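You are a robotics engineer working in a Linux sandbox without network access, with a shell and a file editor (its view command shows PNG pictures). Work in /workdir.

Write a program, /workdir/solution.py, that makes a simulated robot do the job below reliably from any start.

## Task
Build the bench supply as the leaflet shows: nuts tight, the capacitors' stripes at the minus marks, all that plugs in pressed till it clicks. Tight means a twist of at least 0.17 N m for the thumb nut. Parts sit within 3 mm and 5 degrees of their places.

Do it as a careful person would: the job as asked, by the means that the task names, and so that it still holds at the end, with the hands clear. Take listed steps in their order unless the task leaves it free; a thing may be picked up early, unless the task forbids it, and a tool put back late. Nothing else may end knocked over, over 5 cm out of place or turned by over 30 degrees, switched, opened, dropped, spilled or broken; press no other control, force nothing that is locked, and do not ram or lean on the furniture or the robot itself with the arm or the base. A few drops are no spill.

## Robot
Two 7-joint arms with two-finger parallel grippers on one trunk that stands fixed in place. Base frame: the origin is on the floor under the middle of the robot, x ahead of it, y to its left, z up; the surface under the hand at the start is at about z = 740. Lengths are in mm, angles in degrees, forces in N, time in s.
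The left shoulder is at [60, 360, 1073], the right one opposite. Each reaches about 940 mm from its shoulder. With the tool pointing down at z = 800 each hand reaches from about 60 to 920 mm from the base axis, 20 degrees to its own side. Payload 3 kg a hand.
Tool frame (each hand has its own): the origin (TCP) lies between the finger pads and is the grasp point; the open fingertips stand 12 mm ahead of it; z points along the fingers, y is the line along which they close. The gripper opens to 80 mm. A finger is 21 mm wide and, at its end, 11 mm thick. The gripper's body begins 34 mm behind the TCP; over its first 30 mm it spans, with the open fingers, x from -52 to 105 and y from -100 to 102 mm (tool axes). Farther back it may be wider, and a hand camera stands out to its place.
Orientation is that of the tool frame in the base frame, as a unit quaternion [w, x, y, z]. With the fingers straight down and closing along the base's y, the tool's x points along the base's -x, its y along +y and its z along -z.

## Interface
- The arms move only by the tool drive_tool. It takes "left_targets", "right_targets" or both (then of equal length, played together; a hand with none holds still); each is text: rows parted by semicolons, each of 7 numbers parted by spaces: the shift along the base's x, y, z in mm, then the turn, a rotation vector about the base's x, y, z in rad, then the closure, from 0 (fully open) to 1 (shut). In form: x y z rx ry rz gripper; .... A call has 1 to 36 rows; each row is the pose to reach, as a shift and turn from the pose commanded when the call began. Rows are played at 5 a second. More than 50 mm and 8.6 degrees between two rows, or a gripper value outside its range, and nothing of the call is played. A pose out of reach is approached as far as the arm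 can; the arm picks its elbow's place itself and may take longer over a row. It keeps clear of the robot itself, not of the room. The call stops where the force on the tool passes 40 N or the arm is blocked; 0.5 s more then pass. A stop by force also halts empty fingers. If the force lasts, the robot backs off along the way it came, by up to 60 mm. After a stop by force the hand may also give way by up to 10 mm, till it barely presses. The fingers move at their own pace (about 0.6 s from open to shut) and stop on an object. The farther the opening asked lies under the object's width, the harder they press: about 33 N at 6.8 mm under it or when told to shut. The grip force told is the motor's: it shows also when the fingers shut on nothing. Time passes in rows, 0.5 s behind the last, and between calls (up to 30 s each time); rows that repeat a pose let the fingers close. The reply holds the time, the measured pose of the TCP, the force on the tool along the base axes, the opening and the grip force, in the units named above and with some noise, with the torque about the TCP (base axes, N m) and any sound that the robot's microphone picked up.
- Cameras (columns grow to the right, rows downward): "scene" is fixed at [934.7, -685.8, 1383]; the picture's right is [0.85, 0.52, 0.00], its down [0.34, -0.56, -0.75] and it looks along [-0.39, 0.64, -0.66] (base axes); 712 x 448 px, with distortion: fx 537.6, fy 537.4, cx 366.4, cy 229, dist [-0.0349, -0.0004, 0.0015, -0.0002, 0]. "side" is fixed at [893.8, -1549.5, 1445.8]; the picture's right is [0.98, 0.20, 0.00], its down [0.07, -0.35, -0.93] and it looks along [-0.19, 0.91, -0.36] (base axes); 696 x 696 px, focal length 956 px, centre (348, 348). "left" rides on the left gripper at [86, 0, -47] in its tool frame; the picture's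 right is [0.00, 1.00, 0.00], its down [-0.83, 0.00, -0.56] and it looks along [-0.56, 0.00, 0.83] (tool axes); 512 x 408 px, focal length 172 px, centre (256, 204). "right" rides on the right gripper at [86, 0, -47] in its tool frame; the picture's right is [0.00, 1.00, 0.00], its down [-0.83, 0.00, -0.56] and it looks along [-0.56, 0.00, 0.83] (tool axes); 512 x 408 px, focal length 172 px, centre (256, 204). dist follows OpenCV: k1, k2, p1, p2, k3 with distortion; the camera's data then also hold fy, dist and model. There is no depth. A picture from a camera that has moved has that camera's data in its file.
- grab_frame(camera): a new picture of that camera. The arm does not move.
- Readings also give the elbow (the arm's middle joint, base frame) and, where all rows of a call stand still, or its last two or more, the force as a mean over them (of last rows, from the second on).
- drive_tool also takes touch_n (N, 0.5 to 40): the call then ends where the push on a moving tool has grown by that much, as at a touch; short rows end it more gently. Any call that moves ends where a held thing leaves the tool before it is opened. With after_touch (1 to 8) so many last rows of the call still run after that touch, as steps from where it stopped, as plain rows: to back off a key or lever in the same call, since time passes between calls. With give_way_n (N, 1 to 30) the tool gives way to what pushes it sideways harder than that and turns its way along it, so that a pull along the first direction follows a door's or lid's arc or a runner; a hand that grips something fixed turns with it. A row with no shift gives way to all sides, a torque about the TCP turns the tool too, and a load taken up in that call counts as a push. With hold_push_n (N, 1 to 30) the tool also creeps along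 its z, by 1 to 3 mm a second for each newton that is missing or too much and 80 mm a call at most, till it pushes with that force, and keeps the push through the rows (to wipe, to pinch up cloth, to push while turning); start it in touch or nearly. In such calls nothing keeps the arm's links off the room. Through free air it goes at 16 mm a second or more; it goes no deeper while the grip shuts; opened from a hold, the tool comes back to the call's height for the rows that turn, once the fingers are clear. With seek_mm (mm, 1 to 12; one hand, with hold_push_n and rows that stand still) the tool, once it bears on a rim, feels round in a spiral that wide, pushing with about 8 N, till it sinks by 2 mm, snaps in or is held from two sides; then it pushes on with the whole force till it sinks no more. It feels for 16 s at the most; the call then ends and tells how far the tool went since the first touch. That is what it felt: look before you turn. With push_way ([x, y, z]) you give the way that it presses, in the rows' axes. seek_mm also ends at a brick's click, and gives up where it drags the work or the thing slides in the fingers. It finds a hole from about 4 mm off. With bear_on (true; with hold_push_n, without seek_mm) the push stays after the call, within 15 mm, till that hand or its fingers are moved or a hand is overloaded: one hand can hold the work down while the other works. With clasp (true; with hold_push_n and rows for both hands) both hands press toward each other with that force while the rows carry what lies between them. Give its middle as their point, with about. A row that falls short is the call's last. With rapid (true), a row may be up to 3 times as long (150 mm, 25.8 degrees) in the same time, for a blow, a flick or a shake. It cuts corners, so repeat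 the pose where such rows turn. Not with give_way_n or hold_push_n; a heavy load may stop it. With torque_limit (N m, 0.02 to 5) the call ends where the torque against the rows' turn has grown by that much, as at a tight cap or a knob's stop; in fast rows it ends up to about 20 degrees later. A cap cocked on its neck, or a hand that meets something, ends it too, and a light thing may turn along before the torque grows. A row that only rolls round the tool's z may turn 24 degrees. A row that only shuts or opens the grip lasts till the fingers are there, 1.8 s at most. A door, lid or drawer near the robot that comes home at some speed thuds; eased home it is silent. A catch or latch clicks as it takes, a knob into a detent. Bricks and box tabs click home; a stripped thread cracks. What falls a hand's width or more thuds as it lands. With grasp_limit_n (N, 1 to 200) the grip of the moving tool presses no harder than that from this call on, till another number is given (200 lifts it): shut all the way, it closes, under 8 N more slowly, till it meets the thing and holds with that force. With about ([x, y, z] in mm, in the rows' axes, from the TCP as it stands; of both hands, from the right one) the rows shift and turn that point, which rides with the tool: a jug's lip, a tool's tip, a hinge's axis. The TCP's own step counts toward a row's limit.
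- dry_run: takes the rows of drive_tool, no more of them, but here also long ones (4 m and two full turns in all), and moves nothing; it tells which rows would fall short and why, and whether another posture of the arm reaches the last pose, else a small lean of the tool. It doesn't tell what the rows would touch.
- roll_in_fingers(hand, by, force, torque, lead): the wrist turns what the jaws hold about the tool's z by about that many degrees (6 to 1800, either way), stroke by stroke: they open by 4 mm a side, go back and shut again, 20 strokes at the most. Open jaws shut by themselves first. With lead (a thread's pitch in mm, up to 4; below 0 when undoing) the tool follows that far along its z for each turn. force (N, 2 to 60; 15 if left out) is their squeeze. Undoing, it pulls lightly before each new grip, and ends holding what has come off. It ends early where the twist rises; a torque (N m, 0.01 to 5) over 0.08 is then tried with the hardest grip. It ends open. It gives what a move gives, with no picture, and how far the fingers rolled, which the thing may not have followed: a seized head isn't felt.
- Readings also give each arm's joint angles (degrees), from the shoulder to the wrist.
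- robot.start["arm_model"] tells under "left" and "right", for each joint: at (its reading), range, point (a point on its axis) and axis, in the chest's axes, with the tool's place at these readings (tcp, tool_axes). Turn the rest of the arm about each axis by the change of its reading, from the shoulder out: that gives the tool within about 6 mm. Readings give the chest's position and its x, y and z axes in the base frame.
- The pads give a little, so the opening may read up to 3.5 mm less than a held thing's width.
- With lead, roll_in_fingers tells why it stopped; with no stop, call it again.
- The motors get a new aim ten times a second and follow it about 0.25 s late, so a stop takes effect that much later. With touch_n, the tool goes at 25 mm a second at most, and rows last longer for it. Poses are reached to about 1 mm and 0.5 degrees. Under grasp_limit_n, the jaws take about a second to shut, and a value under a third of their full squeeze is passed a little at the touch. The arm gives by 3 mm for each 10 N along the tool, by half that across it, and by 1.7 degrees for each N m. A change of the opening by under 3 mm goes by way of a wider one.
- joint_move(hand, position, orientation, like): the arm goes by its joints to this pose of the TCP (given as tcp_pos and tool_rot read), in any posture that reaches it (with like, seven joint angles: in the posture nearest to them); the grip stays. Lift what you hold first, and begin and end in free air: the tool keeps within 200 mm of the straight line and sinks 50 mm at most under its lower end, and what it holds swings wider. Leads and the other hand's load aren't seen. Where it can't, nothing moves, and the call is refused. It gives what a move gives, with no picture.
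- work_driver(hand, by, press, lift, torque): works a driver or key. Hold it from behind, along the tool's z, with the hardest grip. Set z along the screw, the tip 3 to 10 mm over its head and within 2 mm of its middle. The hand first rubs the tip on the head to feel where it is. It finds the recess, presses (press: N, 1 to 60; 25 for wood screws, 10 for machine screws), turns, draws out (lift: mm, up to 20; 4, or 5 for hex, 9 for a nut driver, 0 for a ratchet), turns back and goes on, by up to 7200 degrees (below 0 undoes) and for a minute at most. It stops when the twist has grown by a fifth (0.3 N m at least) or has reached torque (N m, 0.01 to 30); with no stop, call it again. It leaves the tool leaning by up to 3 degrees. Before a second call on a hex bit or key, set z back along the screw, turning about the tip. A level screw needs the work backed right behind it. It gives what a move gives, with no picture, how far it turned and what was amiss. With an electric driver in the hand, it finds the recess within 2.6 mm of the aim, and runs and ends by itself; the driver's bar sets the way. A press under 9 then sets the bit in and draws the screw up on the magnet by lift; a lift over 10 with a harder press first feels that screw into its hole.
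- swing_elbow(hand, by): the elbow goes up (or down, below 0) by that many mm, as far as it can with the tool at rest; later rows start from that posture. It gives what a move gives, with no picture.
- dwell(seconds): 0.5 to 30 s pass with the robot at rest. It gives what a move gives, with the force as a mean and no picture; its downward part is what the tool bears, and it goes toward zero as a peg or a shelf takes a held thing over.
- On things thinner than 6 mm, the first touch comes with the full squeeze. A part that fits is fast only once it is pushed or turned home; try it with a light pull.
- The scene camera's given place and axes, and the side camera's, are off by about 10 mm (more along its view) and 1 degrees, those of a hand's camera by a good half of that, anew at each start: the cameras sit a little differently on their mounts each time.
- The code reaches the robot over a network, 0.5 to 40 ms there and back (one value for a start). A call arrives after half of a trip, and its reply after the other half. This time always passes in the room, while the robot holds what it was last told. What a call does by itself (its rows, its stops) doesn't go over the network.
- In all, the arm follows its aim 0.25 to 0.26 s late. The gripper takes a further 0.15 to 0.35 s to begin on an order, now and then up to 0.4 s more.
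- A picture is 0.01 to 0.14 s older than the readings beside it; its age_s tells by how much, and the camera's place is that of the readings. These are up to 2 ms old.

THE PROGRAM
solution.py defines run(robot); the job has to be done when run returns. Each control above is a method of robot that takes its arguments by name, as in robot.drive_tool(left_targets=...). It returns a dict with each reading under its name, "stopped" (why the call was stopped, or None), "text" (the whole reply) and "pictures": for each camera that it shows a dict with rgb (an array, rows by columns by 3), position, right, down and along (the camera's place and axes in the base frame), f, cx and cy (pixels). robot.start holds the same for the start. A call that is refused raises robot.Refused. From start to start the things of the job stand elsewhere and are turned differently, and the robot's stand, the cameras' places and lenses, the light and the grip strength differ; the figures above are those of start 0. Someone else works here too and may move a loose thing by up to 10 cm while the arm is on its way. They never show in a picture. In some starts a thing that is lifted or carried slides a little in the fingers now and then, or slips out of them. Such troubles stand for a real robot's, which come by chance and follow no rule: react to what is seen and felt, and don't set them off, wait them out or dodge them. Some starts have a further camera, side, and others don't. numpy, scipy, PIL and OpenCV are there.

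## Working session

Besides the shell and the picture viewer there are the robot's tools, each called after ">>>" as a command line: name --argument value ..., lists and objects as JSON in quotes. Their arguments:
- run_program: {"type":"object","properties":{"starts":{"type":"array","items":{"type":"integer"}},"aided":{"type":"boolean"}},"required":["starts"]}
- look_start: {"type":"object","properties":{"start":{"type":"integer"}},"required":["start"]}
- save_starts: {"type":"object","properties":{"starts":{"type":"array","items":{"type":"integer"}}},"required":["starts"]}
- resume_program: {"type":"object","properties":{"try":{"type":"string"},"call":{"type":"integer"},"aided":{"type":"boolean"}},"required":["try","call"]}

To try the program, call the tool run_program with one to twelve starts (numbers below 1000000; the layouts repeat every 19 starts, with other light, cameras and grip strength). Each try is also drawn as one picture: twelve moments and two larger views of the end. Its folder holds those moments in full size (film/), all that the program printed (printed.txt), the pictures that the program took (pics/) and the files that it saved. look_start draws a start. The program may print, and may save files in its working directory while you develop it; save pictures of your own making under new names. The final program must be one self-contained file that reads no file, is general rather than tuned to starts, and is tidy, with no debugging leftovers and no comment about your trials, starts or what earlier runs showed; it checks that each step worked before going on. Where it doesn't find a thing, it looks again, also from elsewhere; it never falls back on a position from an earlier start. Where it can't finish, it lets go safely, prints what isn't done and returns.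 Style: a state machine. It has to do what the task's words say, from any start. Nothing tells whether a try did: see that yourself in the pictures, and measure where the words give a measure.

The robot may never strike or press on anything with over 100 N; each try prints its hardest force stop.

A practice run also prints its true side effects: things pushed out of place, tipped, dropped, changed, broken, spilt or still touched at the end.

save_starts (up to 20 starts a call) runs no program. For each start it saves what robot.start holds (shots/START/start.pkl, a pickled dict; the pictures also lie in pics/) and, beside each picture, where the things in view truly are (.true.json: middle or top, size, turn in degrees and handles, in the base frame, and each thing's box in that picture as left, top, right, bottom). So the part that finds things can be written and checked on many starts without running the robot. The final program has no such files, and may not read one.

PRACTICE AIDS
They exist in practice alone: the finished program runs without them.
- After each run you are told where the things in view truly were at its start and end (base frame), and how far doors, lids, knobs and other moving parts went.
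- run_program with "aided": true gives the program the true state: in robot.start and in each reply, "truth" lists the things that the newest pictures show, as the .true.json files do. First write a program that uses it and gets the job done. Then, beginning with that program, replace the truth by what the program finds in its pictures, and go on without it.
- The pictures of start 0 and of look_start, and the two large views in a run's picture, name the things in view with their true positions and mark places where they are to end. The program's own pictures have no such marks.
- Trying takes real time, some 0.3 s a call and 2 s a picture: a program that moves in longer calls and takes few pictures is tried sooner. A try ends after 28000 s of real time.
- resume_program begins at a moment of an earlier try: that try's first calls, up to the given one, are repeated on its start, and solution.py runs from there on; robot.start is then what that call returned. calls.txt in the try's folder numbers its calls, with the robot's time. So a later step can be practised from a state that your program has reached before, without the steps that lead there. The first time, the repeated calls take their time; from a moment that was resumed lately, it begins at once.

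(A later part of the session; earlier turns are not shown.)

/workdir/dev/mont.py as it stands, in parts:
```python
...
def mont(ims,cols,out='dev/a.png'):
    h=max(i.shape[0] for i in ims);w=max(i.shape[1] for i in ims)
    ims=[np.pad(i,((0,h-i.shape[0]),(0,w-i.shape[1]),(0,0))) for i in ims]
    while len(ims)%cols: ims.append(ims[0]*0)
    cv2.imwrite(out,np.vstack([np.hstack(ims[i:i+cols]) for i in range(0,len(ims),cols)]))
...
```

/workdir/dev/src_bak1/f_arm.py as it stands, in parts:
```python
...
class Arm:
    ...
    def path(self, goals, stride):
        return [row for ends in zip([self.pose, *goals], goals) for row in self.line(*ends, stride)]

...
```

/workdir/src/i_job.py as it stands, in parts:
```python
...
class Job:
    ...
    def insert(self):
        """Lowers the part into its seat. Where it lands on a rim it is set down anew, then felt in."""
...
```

>>> run_program --starts '[232,233,234,235,236,237,238,239,240,241,242,243]'

```text
start 232: the program ran to its end; ended at 919 s after 529 calls; force stops 0; side effects: none; picture: runs/038_start232/film.png
truly, at the start (base frame, mm): supply chassis middle [606.0, -76.0, 774.0], turned -55.0 degrees; ring transformer middle [369.0, 85.0, 755.0], turned -48.0 degrees; clamp disc middle [415.0, 2.0, 746.0], turned -34.0 degrees; board spacer middle [471.0, 193.0, 747.0], turned -27.0 degrees; board spacer middle [518.0, 141.0, 747.0], turned -20.0 degrees; regulator board middle [576.0, 187.0, 757.0], turned -45.0 degrees; cooling fan middle [816.0, -121.0, 760.0], turned -41.0 degrees; thumb nut middle [458.0, 48.0, 748.0], turned -37.0 degrees; thumb nut middle [442.0, 125.0, 748.0], turned -71.0 degrees; thumb nut middle [491.0, 86.0, 748.0], turned -45.0 degrees; smoothing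 capacitor middle [732.0, -286.0, 765.0], turned -45.0 degrees; smoothing capacitor middle [770.0, -325.0, 765.0], turned -45.0 degrees; square rectifier middle [694.0, -248.0, 755.0], turned -45.0 degrees; cube relay middle [750.0, -192.0, 780.0], turned -45.0 degrees; fuse carrier middle [786.0, -228.0, 765.0], turned -45.0 degrees; heat sink middle [824.0, -265.0, 791.0], turned -45.0 degrees
truly, at the end (base frame, mm): supply chassis middle [605.0, -77.0, 774.0], turned -55.0 degrees; ring transformer middle [586.0, 26.0, 765.0], turned -48.0 degrees; clamp disc middle [587.0, 26.0, 786.0], turned -41.0 degrees; board spacer middle [596.0, -137.0, 756.0], turned -27.0 degrees; board spacer middle [502.0, -7.0, 756.0], turned -17.0 degrees; regulator board middle [549.0, -72.0, 768.0], turned -55.0 degrees; cooling fan middle [666.0, -86.0, 769.0], turned -55.0 degrees; thumb nut middle [503.0, -6.0, 773.0], turned -46.0 degrees; thumb nut middle [586.0, 26.0, 800.0], turned -87.0 degrees; thumb nut middle [595.0, -137.0, 773.0], turned -54.0 degrees; smoothing capacitor middle [541.0, -59.0, 787.0], turned -55.0 degrees; smoothing capacitor middle [558.0, -83.0, 787.0], turned -55.0 degrees; square rectifier middle [523.0, -35.0, 777.0], turned -55.0 degrees; cube relay middle [575.0, -108.0, 781.0], turned -55.0 degrees; fuse carrier middle [618.0, -16.0, 776.0], turned -55.0 degrees; heat sink middle [640.0, -48.0, 776.0], turned -54.0 degrees

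start 233: the program ran to its end; ended at 965 s after 544 calls; force stops 0; side effects: none; picture: runs/038_start233/film.png
truly, at the start (base frame, mm): supply chassis middle [612.0, -66.0, 774.0], turned -56.0 degrees; ring transformer middle [357.0, 89.0, 755.0], turned -49.0 degrees; clamp disc middle [414.0, 22.0, 746.0], turned -41.0 degrees; board spacer middle [484.0, 204.0, 747.0], turned -6.0 degrees; board spacer middle [497.0, 131.0, 747.0], turned -34.0 degrees; regulator board middle [576.0, 187.0, 757.0], turned -45.0 degrees; cooling fan middle [897.0, -212.0, 760.0], turned -23.0 degrees; thumb nut middle [417.0, 149.0, 748.0], turned -45.0 degrees; thumb nut middle [528.0, 107.0, 748.0], turned -59.0 degrees; thumb nut middle [458.0, 92.0, 748.0], turned -32.0 degrees; smoothing capacitor middle [732.0, -286.0, 765.0], turned -45.0 degrees; smoothing capacitor middle [770.0, -325.0, 765.0], turned -45.0 degrees; square rectifier middle [694.0, -248.0, 755.0], turned -45.0 degrees; cube relay middle [750.0, -192.0, 780.0], turned -45.0 degrees; fuse carrier middle [786.0, -228.0, 765.0], turned -45.0 degrees; heat sink middle [824.0, -265.0, 791.0], turned -45.0 degrees
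truly, at the end (base frame, mm): supply chassis middle [611.0, -66.0, 774.0], turned -56.0 degrees; ring transformer middle [594.0, 37.0, 765.0], turned -48.0 degrees; clamp disc middle [594.0, 38.0, 786.0], turned -43.0 degrees; board spacer middle [598.0, -125.0, 756.0], turned -6.0 degrees; board spacer middle [509.0, 8.0, 756.0], turned -14.0 degrees; regulator board middle [554.0, -59.0, 768.0], turned -56.0 degrees; cooling fan middle [672.0, -76.0, 769.0], turned -56.0 degrees; thumb nut middle [594.0, 38.0, 800.0], turned -64.0 degrees; thumb nut middle [509.0, 7.0, 773.0], turned -82.0 degrees; thumb nut middle [599.0, -125.0, 773.0], turned -51.0 degrees; smoothing capacitor middle [546.0, -46.0, 787.0], turned -56.0 degrees; smoothing capacitor middle [562.0, -70.0, 787.0], turned -56.0 degrees; square rectifier middle [529.0, -22.0, 777.0], turned -55.0 degrees; cube relay middle [579.0, -95.0, 781.0], turned -56.0 degrees; fuse carrier middle [624.0, -6.0, 776.0], turned -56.0 degrees; heat sink middle [646.0, -38.0, 776.0], turned -56.0 degrees

start 234: the program ran to its end; ended at 954 s after 537 calls; force stops 0; side effects: none; picture: runs/038_start234/film.png
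truly, at the start (base frame, mm): supply chassis middle [610.0, -56.0, 774.0], turned -46.0 degrees; ring transformer middle [361.0, 83.0, 755.0], turned -49.0 degrees; clamp disc middle [427.0, 46.0, 746.0], turned -45.0 degrees; board spacer middle [526.0, 108.0, 747.0], turned -77.0 degrees; board spacer middle [467.0, 151.0, 747.0], turned -71.0 degrees; regulator board middle [576.0, 187.0, 757.0], turned -45.0 degrees; cooling fan middle [866.0, -321.0, 760.0], turned -53.0 degrees; thumb nut middle [442.0, 217.0, 748.0], turned -51.0 degrees; thumb nut middle [420.0, 119.0, 748.0], turned -58.0 degrees; thumb nut middle [480.0, 85.0, 748.0], turned -21.0 degrees; smoothing capacitor middle [732.0, -286.0, 765.0], turned -45.0 degrees; smoothing capacitor middle [770.0, -325.0, 765.0], turned -45.0 degrees; square rectifier middle [694.0, -248.0, 755.0], turned -45.0 degrees; cube relay middle [750.0, -192.0, 780.0], turned -45.0 degrees; fuse carrier middle [786.0, -228.0, 765.0], turned -45.0 degrees; heat sink middle [824.0, -265.0, 791.0], turned -45.0 degrees
truly, at the end (base frame, mm): supply chassis middle [610.0, -57.0, 774.0], turned -46.0 degrees; ring transformer middle [575.0, 41.0, 765.0], turned -49.0 degrees; clamp disc middle [576.0, 42.0, 786.0], turned -44.0 degrees; board spacer middle [498.0, -4.0, 756.0], turned -76.0 degrees; board spacer middle [609.0, -119.0, 756.0], turned -71.0 degrees; regulator board middle [553.0, -60.0, 768.0], turned -46.0 degrees; cooling fan middle [672.0, -57.0, 769.0], turned -46.0 degrees; thumb nut middle [576.0, 41.0, 800.0], turned -70.0 degrees; thumb nut middle [610.0, -118.0, 773.0], turned -79.0 degrees; thumb nut middle [498.0, -4.0, 773.0], turned -37.0 degrees; smoothing capacitor middle [543.0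, -49.0, 787.0], turned -46.0 degrees; smoothing capacitor middle [563.0, -70.0, 787.0], turned -46.0 degrees; square rectifier middle [522.0, -28.0, 777.0], turned -45.0 degrees; cube relay middle [584.0, -92.0, 781.0], turned -46.0 degrees; fuse carrier middle [613.0, 4.0, 776.0], turned -46.0 degrees; heat sink middle [641.0, -24.0, 776.0], turned -46.0 degrees
pick: the red knob is no longer where it was

start 235: the program ran to its end; ended at 1210 s after 642 calls; force stops 0; side effects: none; picture: runs/038_start235/film.png
truly, at the start (base frame, mm): supply chassis middle [580.0, -76.0, 774.0], turned -48.0 degrees; ring transformer middle [352.0, 93.0, 755.0], turned -53.0 degrees; clamp disc middle [436.0, 49.0, 746.0], turned -39.0 degrees; board spacer middle [457.0, 230.0, 747.0], turned -37.0 degrees; board spacer middle [474.0, 164.0, 747.0], turned -15.0 degrees; regulator board middle [576.0, 187.0, 757.0], turned -45.0 degrees; cooling fan middle [909.0, -125.0, 760.0], turned -30.0 degrees; thumb nut middle [411.0, 142.0, 748.0], turned -45.0 degrees; thumb nut middle [555.0, 119.0, 748.0], turned -35.0 degrees; thumb nut middle [480.0, 103.0, 748.0], turned -62.0 degrees; smoothing capacitor middle [732.0, -286.0, 765.0], turned -45.0 degrees; smoothing capacitor middle [770.0, -325.0, 765.0], turned -45.0 degrees; square rectifier middle [694.0, -248.0, 755.0], turned -45.0 degrees; cube relay middle [750.0, -192.0, 780.0], turned -45.0 degrees; fuse carrier middle [786.0, -228.0, 765.0], turned -45.0 degrees; heat sink middle [824.0, -265.0, 791.0], turned -45.0 degrees
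truly, at the end (base frame, mm): supply chassis middle [579.0, -76.0, 774.0], turned -48.0 degrees; ring transformer middle [549.0, 24.0, 765.0], turned -53.0 degrees; clamp disc middle [548.0, 24.0, 786.0], turned -34.0 degrees; board spacer middle [576.0, -137.0, 756.0], turned -35.0 degrees; board spacer middle [468.0, -18.0, 756.0], turned -2.0 degrees; regulator board middle [522.0, -77.0, 768.0], turned -47.0 degrees; cooling fan middle [642.0, -77.0, 769.0], turned 132.0 degrees; thumb nut middle [548.0, 24.0, 800.0], turned -65.0 degrees; thumb nut middle [577.0, -136.0, 773.0], turned -46.0 degrees; thumb nut middle [469.0, -18.0, 773.0], turned -90.0 degrees; smoothing capacitor middle [512.0, -66.0, 787.0], turned -47.0 degrees; smoothing capacitor middle [532.0, -87.0, 787.0], turned -47.0 degrees; square rectifier middle [492.0, -44.0, 777.0], turned -47.0 degrees; cube relay middle [552.0, -109.0, 781.0], turned -47.0 degrees; fuse carrier middle [584.0, -14.0, 776.0], turned -48.0 degrees; heat sink middle [611.0, -43.0, 776.0], turned -48.0 degrees
carry: the part has slipped out of the fingers
pick: the clamp disc is no longer where it was
carry: the part has slipped out of the fingers
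carry: the part has slipped out of the fingers

start 236: the program ran to its end; ended at 956 s after 540 calls; force stops 0; side effects: none; picture: runs/038_start236/film.png
truly, at the start (base frame, mm): supply chassis middle [591.0, -61.0, 774.0], turned -50.0 degrees; ring transformer middle [368.0, 101.0, 755.0], turned -47.0 degrees; clamp disc middle [410.0, 26.0, 746.0], turned -49.0 degrees; board spacer middle [531.0, 125.0, 747.0], turned -72.0 degrees; board spacer middle [465.0, 178.0, 747.0], turned -22.0 degrees; regulator board middle [576.0, 187.0, 757.0], turned -45.0 degrees; cooling fan middle [931.0, -197.0, 760.0], turned -27.0 degrees; thumb nut middle [390.0, 169.0, 748.0], turned -36.0 degrees; thumb nut middle [426.0, 141.0, 748.0], turned -47.0 degrees; thumb nut middle [462.0, 97.0, 748.0], turned -53.0 degrees; smoothing capacitor middle [732.0, -286.0, 765.0], turned -45.0 degrees; smoothing capacitor middle [770.0, -325.0, 765.0], turned -45.0 degrees; square rectifier middle [694.0, -248.0, 755.0], turned -45.0 degrees; cube relay middle [750.0, -192.0, 780.0], turned -45.0 degrees; fuse carrier middle [786.0, -228.0, 765.0], turned -45.0 degrees; heat sink middle [824.0, -265.0, 791.0], turned -45.0 degrees
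truly, at the end (base frame, mm): supply chassis middle [590.0, -61.0, 774.0], turned -50.0 degrees; ring transformer middle [563.0, 40.0, 765.0], turned -7.0 degrees; clamp disc middle [562.0, 40.0, 786.0], turned -48.0 degrees; board spacer middle [482.0, 1.0, 756.0], turned -72.0 degrees; board spacer middle [585.0, -121.0, 756.0], turned -22.0 degrees; regulator board middle [533.0, -60.0, 768.0], turned -50.0 degrees; cooling fan middle [653.0, -65.0, 769.0], turned -50.0 degrees; thumb nut middle [563.0, 40.0, 800.0], turned -63.0 degrees; thumb nut middle [584.0, -121.0, 773.0], turned -68.0 degrees; thumb nut middle [482.0, 2.0, 773.0], turned -75.0 degrees; smoothing capacitor middle [523.0, -49.0, 787.0], turned -50.0 degrees; smoothing capacitor middle [542.0, -71.0, 787.0], turned -50.0 degrees; square rectifier middle [504.0, -26.0, 777.0], turned -50.0 degrees; cube relay middle [562.0, -93.0, 781.0], turned -50.0 degrees; fuse carrier middle [598.0, 0.0, 776.0], turned -50.0 degrees; heat sink middle [623.0, -30.0, 776.0], turned -50.0 degrees

start 237: the program ran to its end; ended at 958 s after 554 calls; force stops 0; side effects: none; picture: runs/038_start237/film.png
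truly, at the start (base frame, mm): supply chassis middle [581.0, -73.0, 774.0], turned -50.0 degrees; ring transformer middle [357.0, 88.0, 755.0], turned -40.0 degrees; clamp disc middle [429.0, 32.0, 746.0], turned -52.0 degrees; board spacer middle [554.0, 138.0, 747.0], turned -41.0 degrees; board spacer middle [489.0, 156.0, 747.0], turned -16.0 degrees; regulator board middle [576.0, 187.0, 757.0], turned -45.0 degrees; cooling fan middle [890.0, -266.0, 760.0], turned -20.0 degrees; thumb nut middle [406.0, 152.0, 748.0], turned -49.0 degrees; thumb nut middle [442.0, 99.0, 748.0], turned -56.0 degrees; thumb nut middle [504.0, 96.0, 748.0], turned -41.0 degrees; smoothing capacitor middle [732.0, -286.0, 765.0], turned -45.0 degrees; smoothing capacitor middle [770.0, -325.0, 765.0], turned -45.0 degrees; square rectifier middle [694.0, -248.0, 755.0], turned -45.0 degrees; cube relay middle [750.0, -192.0, 780.0], turned -45.0 degrees; fuse carrier middle [786.0, -228.0, 765.0], turned -45.0 degrees; heat sink middle [824.0, -265.0, 791.0], turned -45.0 degrees
truly, at the end (base frame, mm): supply chassis middle [580.0, -73.0, 774.0], turned -50.0 degrees; ring transformer middle [553.0, 29.0, 765.0], turned -40.0 degrees; clamp disc middle [553.0, 27.0, 786.0], turned -52.0 degrees; board spacer middle [472.0, -11.0, 756.0], turned -41.0 degrees; board spacer middle [574.0, -134.0, 756.0], turned -15.0 degrees; regulator board middle [523.0, -73.0, 768.0], turned -50.0 degrees; cooling fan middle [642.0, -77.0, 769.0], turned -49.0 degrees; thumb nut middle [553.0, 28.0, 800.0], turned -65.0 degrees; thumb nut middle [574.0, -134.0, 773.0], turned -70.0 degrees; thumb nut middle [472.0, -11.0, 773.0], turned -62.0 degrees; smoothing capacitor middle [514.0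, -61.0, 787.0], turned -50.0 degrees; smoothing capacitor middle [533.0, -83.0, 787.0], turned -50.0 degrees; square rectifier middle [494.0, -39.0, 777.0], turned -50.0 degrees; cube relay middle [552.0, -106.0, 781.0], turned -50.0 degrees; fuse carrier middle [587.0, -12.0, 776.0], turned -51.0 degrees; heat sink middle [612.0, -42.0, 776.0], turned -50.0 degrees

start 238: the program ran to its end; ended at 936 s after 534 calls; force stops 0; side effects: none; picture: runs/038_start238/film.png
truly, at the start (base frame, mm): supply chassis middle [604.0, -76.0, 774.0], turned -37.0 degrees; ring transformer middle [376.0, 89.0, 755.0], turned -27.0 degrees; clamp disc middle [445.0, 49.0, 746.0], turned -46.0 degrees; board spacer middle [463.0, 178.0, 747.0], turned -23.0 degrees; board spacer middle [511.0, 175.0, 747.0], turned -72.0 degrees; regulator board middle [576.0, 187.0, 757.0], turned -45.0 degrees; cooling fan middle [825.0, -111.0, 760.0], turned -37.0 degrees; thumb nut middle [407.0, 1.0, 748.0], turned -32.0 degrees; thumb nut middle [441.0, 143.0, 748.0], turned -48.0 degrees; thumb nut middle [496.0, 100.0, 748.0], turned -21.0 degrees; smoothing capacitor middle [732.0, -286.0, 765.0], turned -45.0 degrees; smoothing capacitor middle [770.0, -325.0, 765.0], turned -45.0 degrees; square rectifier middle [694.0, -248.0, 755.0], turned -45.0 degrees; cube relay middle [750.0, -192.0, 780.0], turned -45.0 degrees; fuse carrier middle [786.0, -228.0, 765.0], turned -45.0 degrees; heat sink middle [824.0, -265.0, 791.0], turned -45.0 degrees
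truly, at the end (base frame, mm): supply chassis middle [604.0, -76.0, 774.0], turned -38.0 degrees; ring transformer middle [555.0, 16.0, 765.0], turned -27.0 degrees; clamp disc middle [556.0, 16.0, 786.0], turned -45.0 degrees; board spacer middle [611.0, -137.0, 756.0], turned -23.0 degrees; board spacer middle [486.0, -38.0, 756.0], turned -72.0 degrees; regulator board middle [549.0, -88.0, 768.0], turned -37.0 degrees; cooling fan middle [665.0, -67.0, 769.0], turned -37.0 degrees; thumb nut middle [485.0, -39.0, 773.0], turned -48.0 degrees; thumb nut middle [556.0, 17.0, 800.0], turned -68.0 degrees; thumb nut middle [612.0, -137.0, 773.0], turned -52.0 degrees; smoothing capacitor middle [537.0, -79.0, 787.0], turned -37.0 degrees; smoothing capacitor middle [560.0, -96.0, 787.0], turned -37.0 degrees; square rectifier middle [513.0, -61.0, 777.0], turned -38.0 degrees; cube relay middle [584.0, -114.0, 781.0], turned -37.0 degrees; fuse carrier middle [598.0, -15.0, 776.0], turned -77.0 degrees; heat sink middle [629.0, -39.0, 776.0], turned -37.0 degrees

start 239: the program ran to its end; ended at 1177 s after 633 calls; force stops 0; side effects: none; picture: runs/038_start239/film.png
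truly, at the start (base frame, mm): supply chassis middle [600.0, -72.0, 774.0], turned -51.0 degrees; ring transformer middle [389.0, 93.0, 755.0], turned -39.0 degrees; clamp disc middle [424.0, 12.0, 746.0], turned -54.0 degrees; board spacer middle [460.0, 227.0, 747.0], turned -21.0 degrees; board spacer middle [494.0, 148.0, 747.0], turned -22.0 degrees; regulator board middle [576.0, 187.0, 757.0], turned -45.0 degrees; cooling fan middle [920.0, -167.0, 760.0], turned -44.0 degrees; thumb nut middle [422.0, 152.0, 748.0], turned -40.0 degrees; thumb nut middle [460.0, 117.0, 748.0], turned -31.0 degrees; thumb nut middle [541.0, 115.0, 748.0], turned -49.0 degrees; smoothing capacitor middle [732.0, -286.0, 765.0], turned -45.0 degrees; smoothing capacitor middle [770.0, -325.0, 765.0], turned -45.0 degrees; square rectifier middle [694.0, -248.0, 755.0], turned -45.0 degrees; cube relay middle [750.0, -192.0, 780.0], turned -45.0 degrees; fuse carrier middle [786.0, -228.0, 765.0], turned -45.0 degrees; heat sink middle [824.0, -265.0, 791.0], turned -45.0 degrees
truly, at the end (base frame, mm): supply chassis middle [600.0, -73.0, 774.0], turned -51.0 degrees; ring transformer middle [574.0, 28.0, 765.0], turned -38.0 degrees; clamp disc middle [574.0, 28.0, 786.0], turned -59.0 degrees; board spacer middle [594.0, -133.0, 756.0], turned -17.0 degrees; board spacer middle [493.0, -9.0, 756.0], turned -21.0 degrees; regulator board middle [543.0, -72.0, 768.0], turned -51.0 degrees; cooling fan middle [662.0, -78.0, 769.0], turned -52.0 degrees; thumb nut middle [574.0, 29.0, 800.0], turned -63.0 degrees; thumb nut middle [594.0, -133.0, 773.0], turned -34.0 degrees; thumb nut middle [493.0, -9.0, 773.0], turned -65.0 degrees; smoothing capacitor middle [534.0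, -60.0, 787.0], turned -51.0 degrees; smoothing capacitor middle [552.0, -82.0, 787.0], turned -51.0 degrees; square rectifier middle [514.0, -37.0, 777.0], turned -50.0 degrees; cube relay middle [571.0, -106.0, 781.0], turned -51.0 degrees; fuse carrier middle [608.0, -12.0, 776.0], turned -51.0 degrees; heat sink middle [633.0, -42.0, 776.0], turned -51.0 degrees
carry: the part has slipped out of the fingers
pick: something is in the way to the thumb nut

start 240: the program ran to its end; ended at 1036 s after 581 calls; force stops 0; side effects: none; picture: runs/038_start240/film.png
truly, at the start (base frame, mm): supply chassis middle [600.0, -52.0, 774.0], turned -48.0 degrees; ring transformer middle [366.0, 99.0, 755.0], turned -58.0 degrees; clamp disc middle [405.0, 32.0, 746.0], turned -39.0 degrees; board spacer middle [464.0, 223.0, 747.0], turned -55.0 degrees; board spacer middle [528.0, 122.0, 747.0], turned -75.0 degrees; regulator board middle [576.0, 187.0, 757.0], turned -45.0 degrees; cooling fan middle [927.0, -207.0, 760.0], turned -66.0 degrees; thumb nut middle [414.0, 185.0, 748.0], turned -48.0 degrees; thumb nut middle [453.0, 139.0, 748.0], turned -61.0 degrees; thumb nut middle [480.0, 95.0, 748.0], turned -44.0 degrees; smoothing capacitor middle [732.0, -286.0, 765.0], turned -45.0 degrees; smoothing capacitor middle [770.0, -325.0, 765.0], turned -45.0 degrees; square rectifier middle [694.0, -248.0, 755.0], turned -45.0 degrees; cube relay middle [750.0, -192.0, 780.0], turned -45.0 degrees; fuse carrier middle [786.0, -228.0, 765.0], turned -45.0 degrees; heat sink middle [824.0, -265.0, 791.0], turned -45.0 degrees
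truly, at the end (base frame, mm): supply chassis middle [601.0, -53.0, 774.0], turned -48.0 degrees; ring transformer middle [569.0, 47.0, 765.0], turned -58.0 degrees; clamp disc middle [569.0, 46.0, 786.0], turned -43.0 degrees; board spacer middle [597.0, -113.0, 756.0], turned -55.0 degrees; board spacer middle [490.0, 5.0, 756.0], turned -74.0 degrees; regulator board middle [544.0, -55.0, 768.0], turned -48.0 degrees; cooling fan middle [663.0, -55.0, 769.0], turned -48.0 degrees; thumb nut middle [569.0, 47.0, 800.0], turned -67.0 degrees; thumb nut middle [598.0, -114.0, 773.0], turned -78.0 degrees; thumb nut middle [490.0, 4.0, 773.0], turned -63.0 degrees; smoothing capacitor middle [535.0, -43.0, 787.0], turned -48.0 degrees; smoothing capacitor middle [554.0, -65.0, 787.0], turned -48.0 degrees; square rectifier middle [514.0, -22.0, 777.0], turned -47.0 degrees; cube relay middle [574.0, -88.0, 781.0], turned -48.0 degrees; fuse carrier middle [606.0, 8.0, 776.0], turned -47.0 degrees; heat sink middle [632.0, -20.0, 776.0], turned -48.0 degrees

start 241: the program ran to its end; ended at 1355 s after 716 calls; force stops 0; side effects: none; picture: runs/038_start241/film.png
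truly, at the start (base frame, mm): supply chassis middle [600.0, -53.0, 774.0], turned -50.0 degrees; ring transformer middle [385.0, 94.0, 755.0], turned -45.0 degrees; clamp disc middle [418.0, 24.0, 746.0], turned -45.0 degrees; board spacer middle [526.0, 119.0, 747.0], turned -21.0 degrees; board spacer middle [511.0, 152.0, 747.0], turned -35.0 degrees; regulator board middle [576.0, 187.0, 757.0], turned -45.0 degrees; cooling fan middle [921.0, -146.0, 760.0], turned -58.0 degrees; thumb nut middle [434.0, 161.0, 748.0], turned -46.0 degrees; thumb nut middle [469.0, 121.0, 748.0], turned -51.0 degrees; thumb nut middle [484.0, 76.0, 748.0], turned -50.0 degrees; smoothing capacitor middle [732.0, -286.0, 765.0], turned -45.0 degrees; smoothing capacitor middle [770.0, -325.0, 765.0], turned -45.0 degrees; square rectifier middle [694.0, -248.0, 755.0], turned -45.0 degrees; cube relay middle [750.0, -192.0, 780.0], turned -45.0 degrees; fuse carrier middle [786.0, -228.0, 765.0], turned -45.0 degrees; heat sink middle [824.0, -265.0, 791.0], turned -45.0 degrees
truly, at the end (base frame, mm): supply chassis middle [599.0, -54.0, 774.0], turned -50.0 degrees; ring transformer middle [571.0, 47.0, 765.0], turned -25.0 degrees; clamp disc middle [571.0, 47.0, 786.0], turned -40.0 degrees; board spacer middle [491.0, 7.0, 756.0], turned -21.0 degrees; board spacer middle [594.0, -115.0, 756.0], turned -35.0 degrees; regulator board middle [543.0, -54.0, 768.0], turned -50.0 degrees; cooling fan middle [662.0, -57.0, 769.0], turned 131.0 degrees; thumb nut middle [491.0, 8.0, 773.0], turned -91.0 degrees; thumb nut middle [594.0, -114.0, 773.0], turned -68.0 degrees; thumb nut middle [571.0, 47.0, 800.0], turned -70.0 degrees; smoothing capacitor middle [533.0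, -42.0, 787.0], turned -50.0 degrees; smoothing capacitor middle [552.0, -64.0, 787.0], turned -50.0 degrees; square rectifier middle [514.0, -20.0, 777.0], turned -50.0 degrees; cube relay middle [571.0, -88.0, 781.0], turned -50.0 degrees; fuse carrier middle [606.0, 7.0, 776.0], turned -49.0 degrees; heat sink middle [632.0, -22.0, 776.0], turned -50.0 degrees
pick: the thumb nut is no longer where it was
insert: the panel did not go in
insert: the panel did not go in

start 242: the program ran to its end; ended at 963 s after 539 calls; force stops 0; side effects: none; picture: runs/038_start242/film.png
truly, at the start (base frame, mm): supply chassis middle [602.0, -76.0, 774.0], turned -47.0 degrees; ring transformer middle [370.0, 83.0, 755.0], turned -53.0 degrees; clamp disc middle [412.0, 15.0, 746.0], turned -82.0 degrees; board spacer middle [468.0, 216.0, 747.0], turned -39.0 degrees; board spacer middle [504.0, 72.0, 747.0], turned -59.0 degrees; regulator board middle [576.0, 187.0, 757.0], turned -45.0 degrees; cooling fan middle [860.0, -317.0, 760.0], turned -58.0 degrees; thumb nut middle [403.0, 148.0, 748.0], turned -28.0 degrees; thumb nut middle [477.0, 120.0, 748.0], turned -43.0 degrees; thumb nut middle [534.0, 109.0, 748.0], turned -23.0 degrees; smoothing capacitor middle [732.0, -286.0, 765.0], turned -45.0 degrees; smoothing capacitor middle [770.0, -325.0, 765.0], turned -45.0 degrees; square rectifier middle [694.0, -248.0, 755.0], turned -45.0 degrees; cube relay middle [750.0, -192.0, 780.0], turned -45.0 degrees; fuse carrier middle [786.0, -228.0, 765.0], turned -45.0 degrees; heat sink middle [824.0, -265.0, 791.0], turned -45.0 degrees
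truly, at the end (base frame, mm): supply chassis middle [603.0, -76.0, 774.0], turned -47.0 degrees; ring transformer middle [570.0, 23.0, 765.0], turned -53.0 degrees; clamp disc middle [570.0, 23.0, 786.0], turned -81.0 degrees; board spacer middle [601.0, -138.0, 756.0], turned -38.0 degrees; board spacer middle [492.0, -19.0, 756.0], turned -78.0 degrees; regulator board middle [546.0, -79.0, 768.0], turned -47.0 degrees; cooling fan middle [665.0, -77.0, 769.0], turned -47.0 degrees; thumb nut middle [570.0, 23.0, 800.0], turned -44.0 degrees; thumb nut middle [492.0, -20.0, 773.0], turned -64.0 degrees; thumb nut middle [601.0, -137.0, 773.0], turned -43.0 degrees; smoothing capacitor middle [537.0, -67.0, 787.0], turned -47.0 degrees; smoothing capacitor middle [556.0, -89.0, 787.0], turned -47.0 degrees; square rectifier middle [516.0, -46.0, 777.0], turned -47.0 degrees; cube relay middle [577.0, -110.0, 781.0], turned -47.0 degrees; fuse carrier middle [607.0, -15.0, 776.0], turned -34.0 degrees; heat sink middle [634.0, -43.0, 776.0], turned -47.0 degrees

start 243: the program ran to its end; ended at 1016 s after 562 calls; force stops 0; side effects: none; picture: runs/038_start243/film.png
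truly, at the start (base frame, mm): supply chassis middle [607.0, -68.0, 774.0], turned -51.0 degrees; ring transformer middle [355.0, 105.0, 755.0], turned -56.0 degrees; clamp disc middle [439.0, 24.0, 746.0], turned -52.0 degrees; board spacer middle [407.0, 62.0, 747.0], turned -25.0 degrees; board spacer middle [517.0, 145.0, 747.0], turned -21.0 degrees; regulator board middle [576.0, 187.0, 757.0], turned -45.0 degrees; cooling fan middle [882.0, -304.0, 760.0], turned -59.0 degrees; thumb nut middle [433.0, 161.0, 748.0], turned -66.0 degrees; thumb nut middle [457.0, 103.0, 748.0], turned -47.0 degrees; thumb nut middle [502.0, 75.0, 748.0], turned -61.0 degrees; smoothing capacitor middle [732.0, -286.0, 765.0], turned -45.0 degrees; smoothing capacitor middle [770.0, -325.0, 765.0], turned -45.0 degrees; square rectifier middle [694.0, -248.0, 755.0], turned -45.0 degrees; cube relay middle [750.0, -192.0, 780.0], turned -45.0 degrees; fuse carrier middle [786.0, -228.0, 765.0], turned -45.0 degrees; heat sink middle [824.0, -265.0, 791.0], turned -45.0 degrees
truly, at the end (base frame, mm): supply chassis middle [606.0, -69.0, 774.0], turned -51.0 degrees; ring transformer middle [581.0, 32.0, 765.0], turned -56.0 degrees; clamp disc middle [581.0, 32.0, 786.0], turned -51.0 degrees; board spacer middle [600.0, -129.0, 756.0], turned -25.0 degrees; board spacer middle [501.0, -4.0, 756.0], turned -21.0 degrees; regulator board middle [550.0, -67.0, 768.0], turned -52.0 degrees; cooling fan middle [668.0, -74.0, 769.0], turned -51.0 degrees; thumb nut middle [582.0, 33.0, 800.0], turned -105.0 degrees; thumb nut middle [600.0, -129.0, 773.0], turned -67.0 degrees; thumb nut middle [500.0, -4.0, 773.0], turned -77.0 degrees; smoothing capacitor middle [541.0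, -55.0, 787.0], turned -52.0 degrees; smoothing capacitor middle [559.0, -78.0, 787.0], turned -52.0 degrees; square rectifier middle [522.0, -32.0, 777.0], turned -52.0 degrees; cube relay middle [577.0, -102.0, 781.0], turned -52.0 degrees; fuse carrier middle [615.0, -8.0, 776.0], turned -51.0 degrees; heat sink middle [640.0, -39.0, 776.0], turned -52.0 degrees
```

```bash
cd /workdir; cat dev/endv.py; python3 dev/endv.py 038; for s in $(seq 232 243); do echo $s snaps $(grep -o "snap" runs/038_start$s/calls.txt | wc -l) pops $(grep -o "pop" runs/038_start$s/calls.txt | wc -l); done; tail -3 runs/038_start241/calls.txt | cut -c1-250
```

```text
# montage of the last hand picture of each run (plain or hooked), round the assembly
import sys,glob,cv2,numpy as np
sys.path.insert(0,'dev');from mont import mont
ims=[]
for d in sorted(glob.glob('runs/%s_start*'%sys.argv[1])):
    f=sorted(glob.glob(d+'/pics/*_[lr]*.png'),key=lambda f:int(f.split('/')[-1].split('_')[0]))[-int(sys.argv[2]) if len(sys.argv)>2 else -1]
    im=cv2.imread(f)[::-1,::-1][60:330,90:430];im=cv2.resize(im,None,fx=1.3,fy=1.3,interpolation=cv2.INTER_CUBIC);cv2.putText(im,d[-3:]+' '+f.split('/')[-1][:-4],(3,14),0,.5,(0,255,255),1);ims.append(im)
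mont(ims,4,'/workdir/dev/a.png')
232 snaps 0 pops 0
233 snaps 0 pops 0
234 snaps 0 pops 0
235 snaps 0 pops 0
236 snaps 0 pops 0
237 snaps 0 pops 0
238 snaps 0 pops 0
239 snaps 0 pops 0
240 snaps 0 pops 0
241 snaps 0 pops 0
242 snaps 0 pops 0
243 snaps 0 pops 0
714 1349.6 s drive_tool
715 1352.3 s drive_tool
716 1355.0 s joint_move
```

View /workdir/dev/a.png

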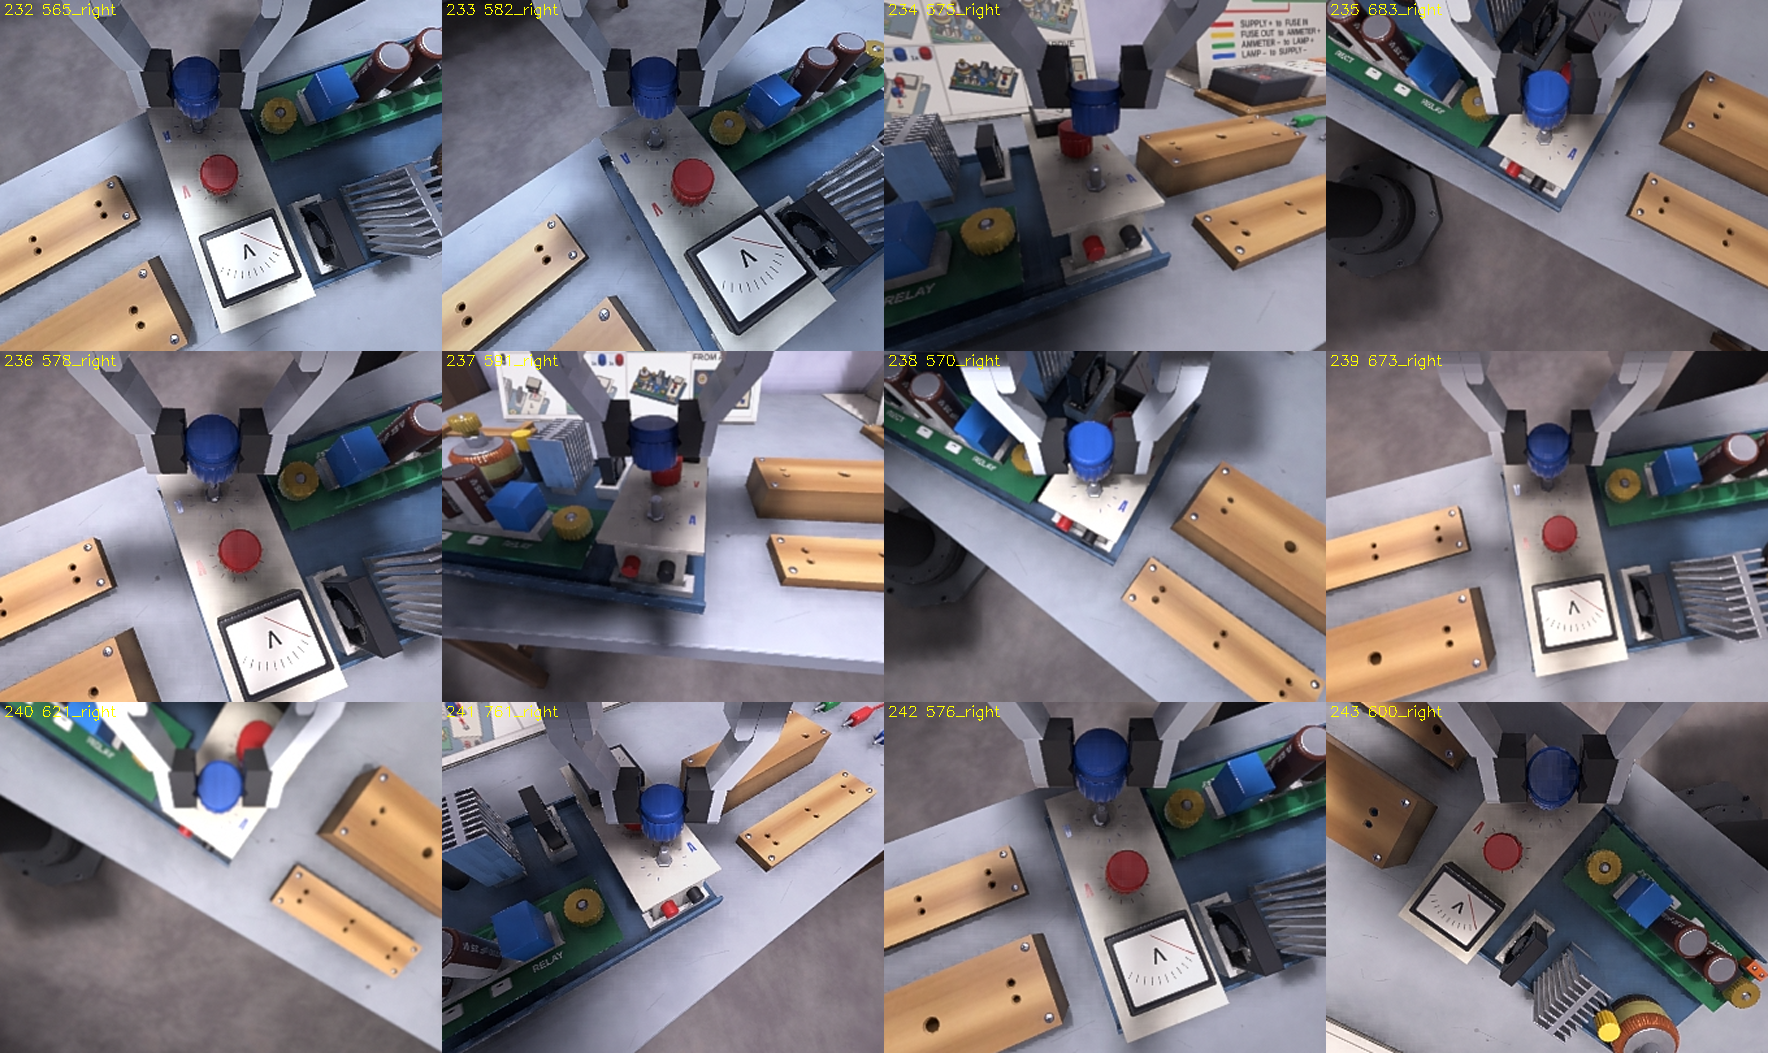

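View /workdir/runs/038_start241/film.png

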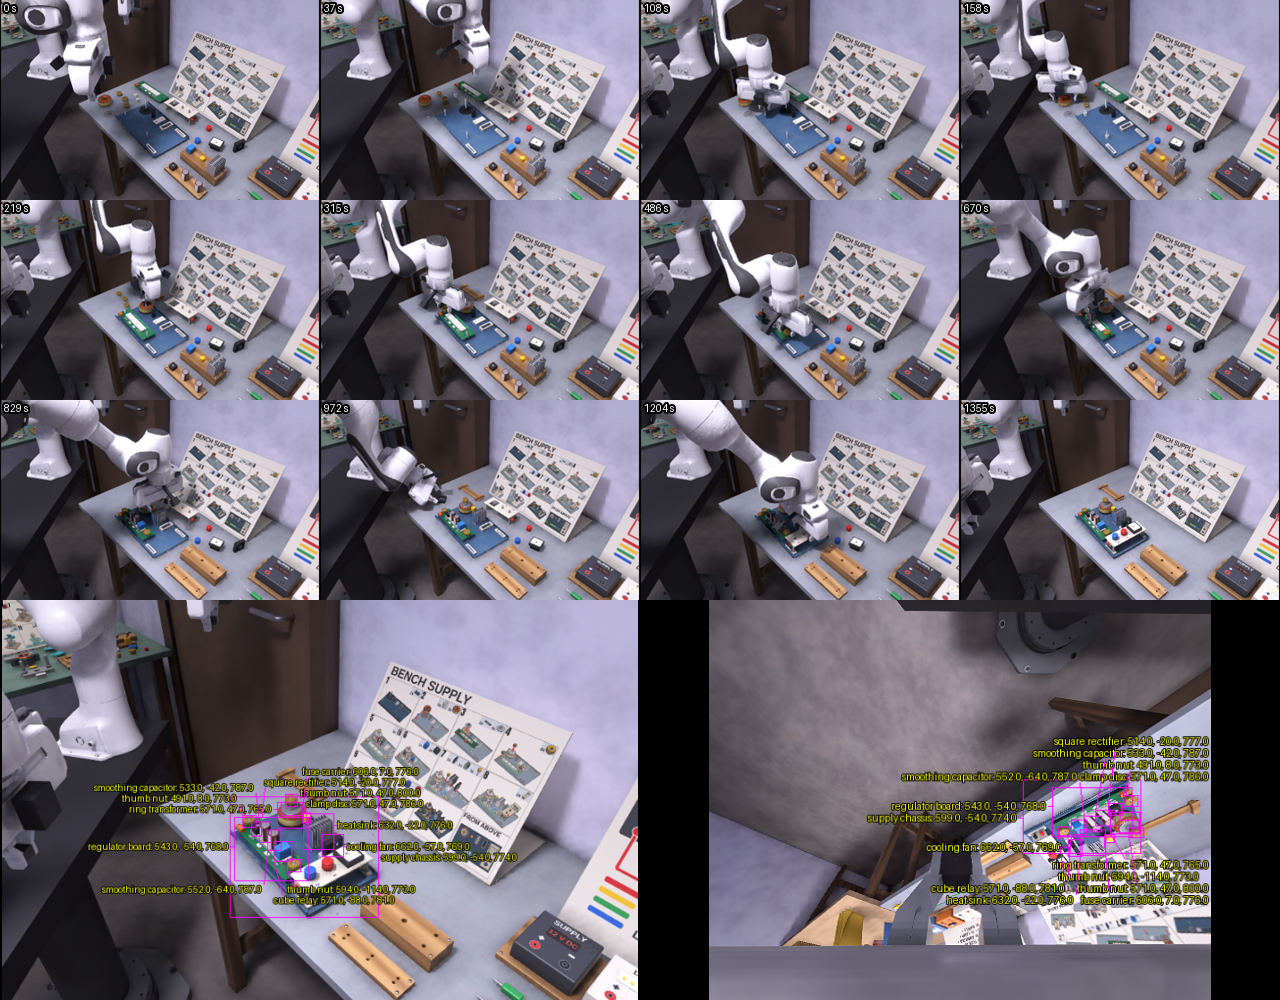

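```bash
cd /workdir; ls runs/038_start241/film | tail -4; cat > /tmp/t3.py <<'E'
import sys,glob,cv2,numpy as np
sys.path.insert(0,'dev');from mont import mont
ims=[]
for d in sorted(glob.glob('runs/038_start*')):
    fs=[f for f in sorted(glob.glob(d+'/film/*.png')+glob.glob(d+'/film/*.jpg'))]
    im=cv2.imread(fs[11]);h,w=im.shape[:2]
    im=im[int(.42*h):int(.84*h),int(.3*w):int(.66*w)];im=cv2.resize(im,(460,338),interpolation=cv2.INTER_CUBIC);cv2.putText(im,d[-3:]+' '+fs[11].split('/')[-1],(3,14),0,.5,(0,255,255),1);ims.append(im)
mont(ims,4,'/workdir/dev/a.png')
fs=sorted(glob.glob('runs/038_start241/pics/*_[lr]*.png'),key=lambda f:int(f.split('/')[-1].split('_')[0]))[-20:-6]
ims=[]
for f in fs:
    im=cv2.imread(f)[::-1,::-1].copy();cv2.putText(im,f.split('/')[-1][:-4],(3,14),0,.5,(0,255,255),1);ims.append(cv2.resize(im,None,fx=.8,fy=.8,interpolation=cv2.INTER_AREA))
mont(ims,5,'/workdir/dev/b.png')
E
python3 /tmp/t3.py
```

```text
08_829s.png
09_972s.png
10_1204s.png
11_1355s.png
```

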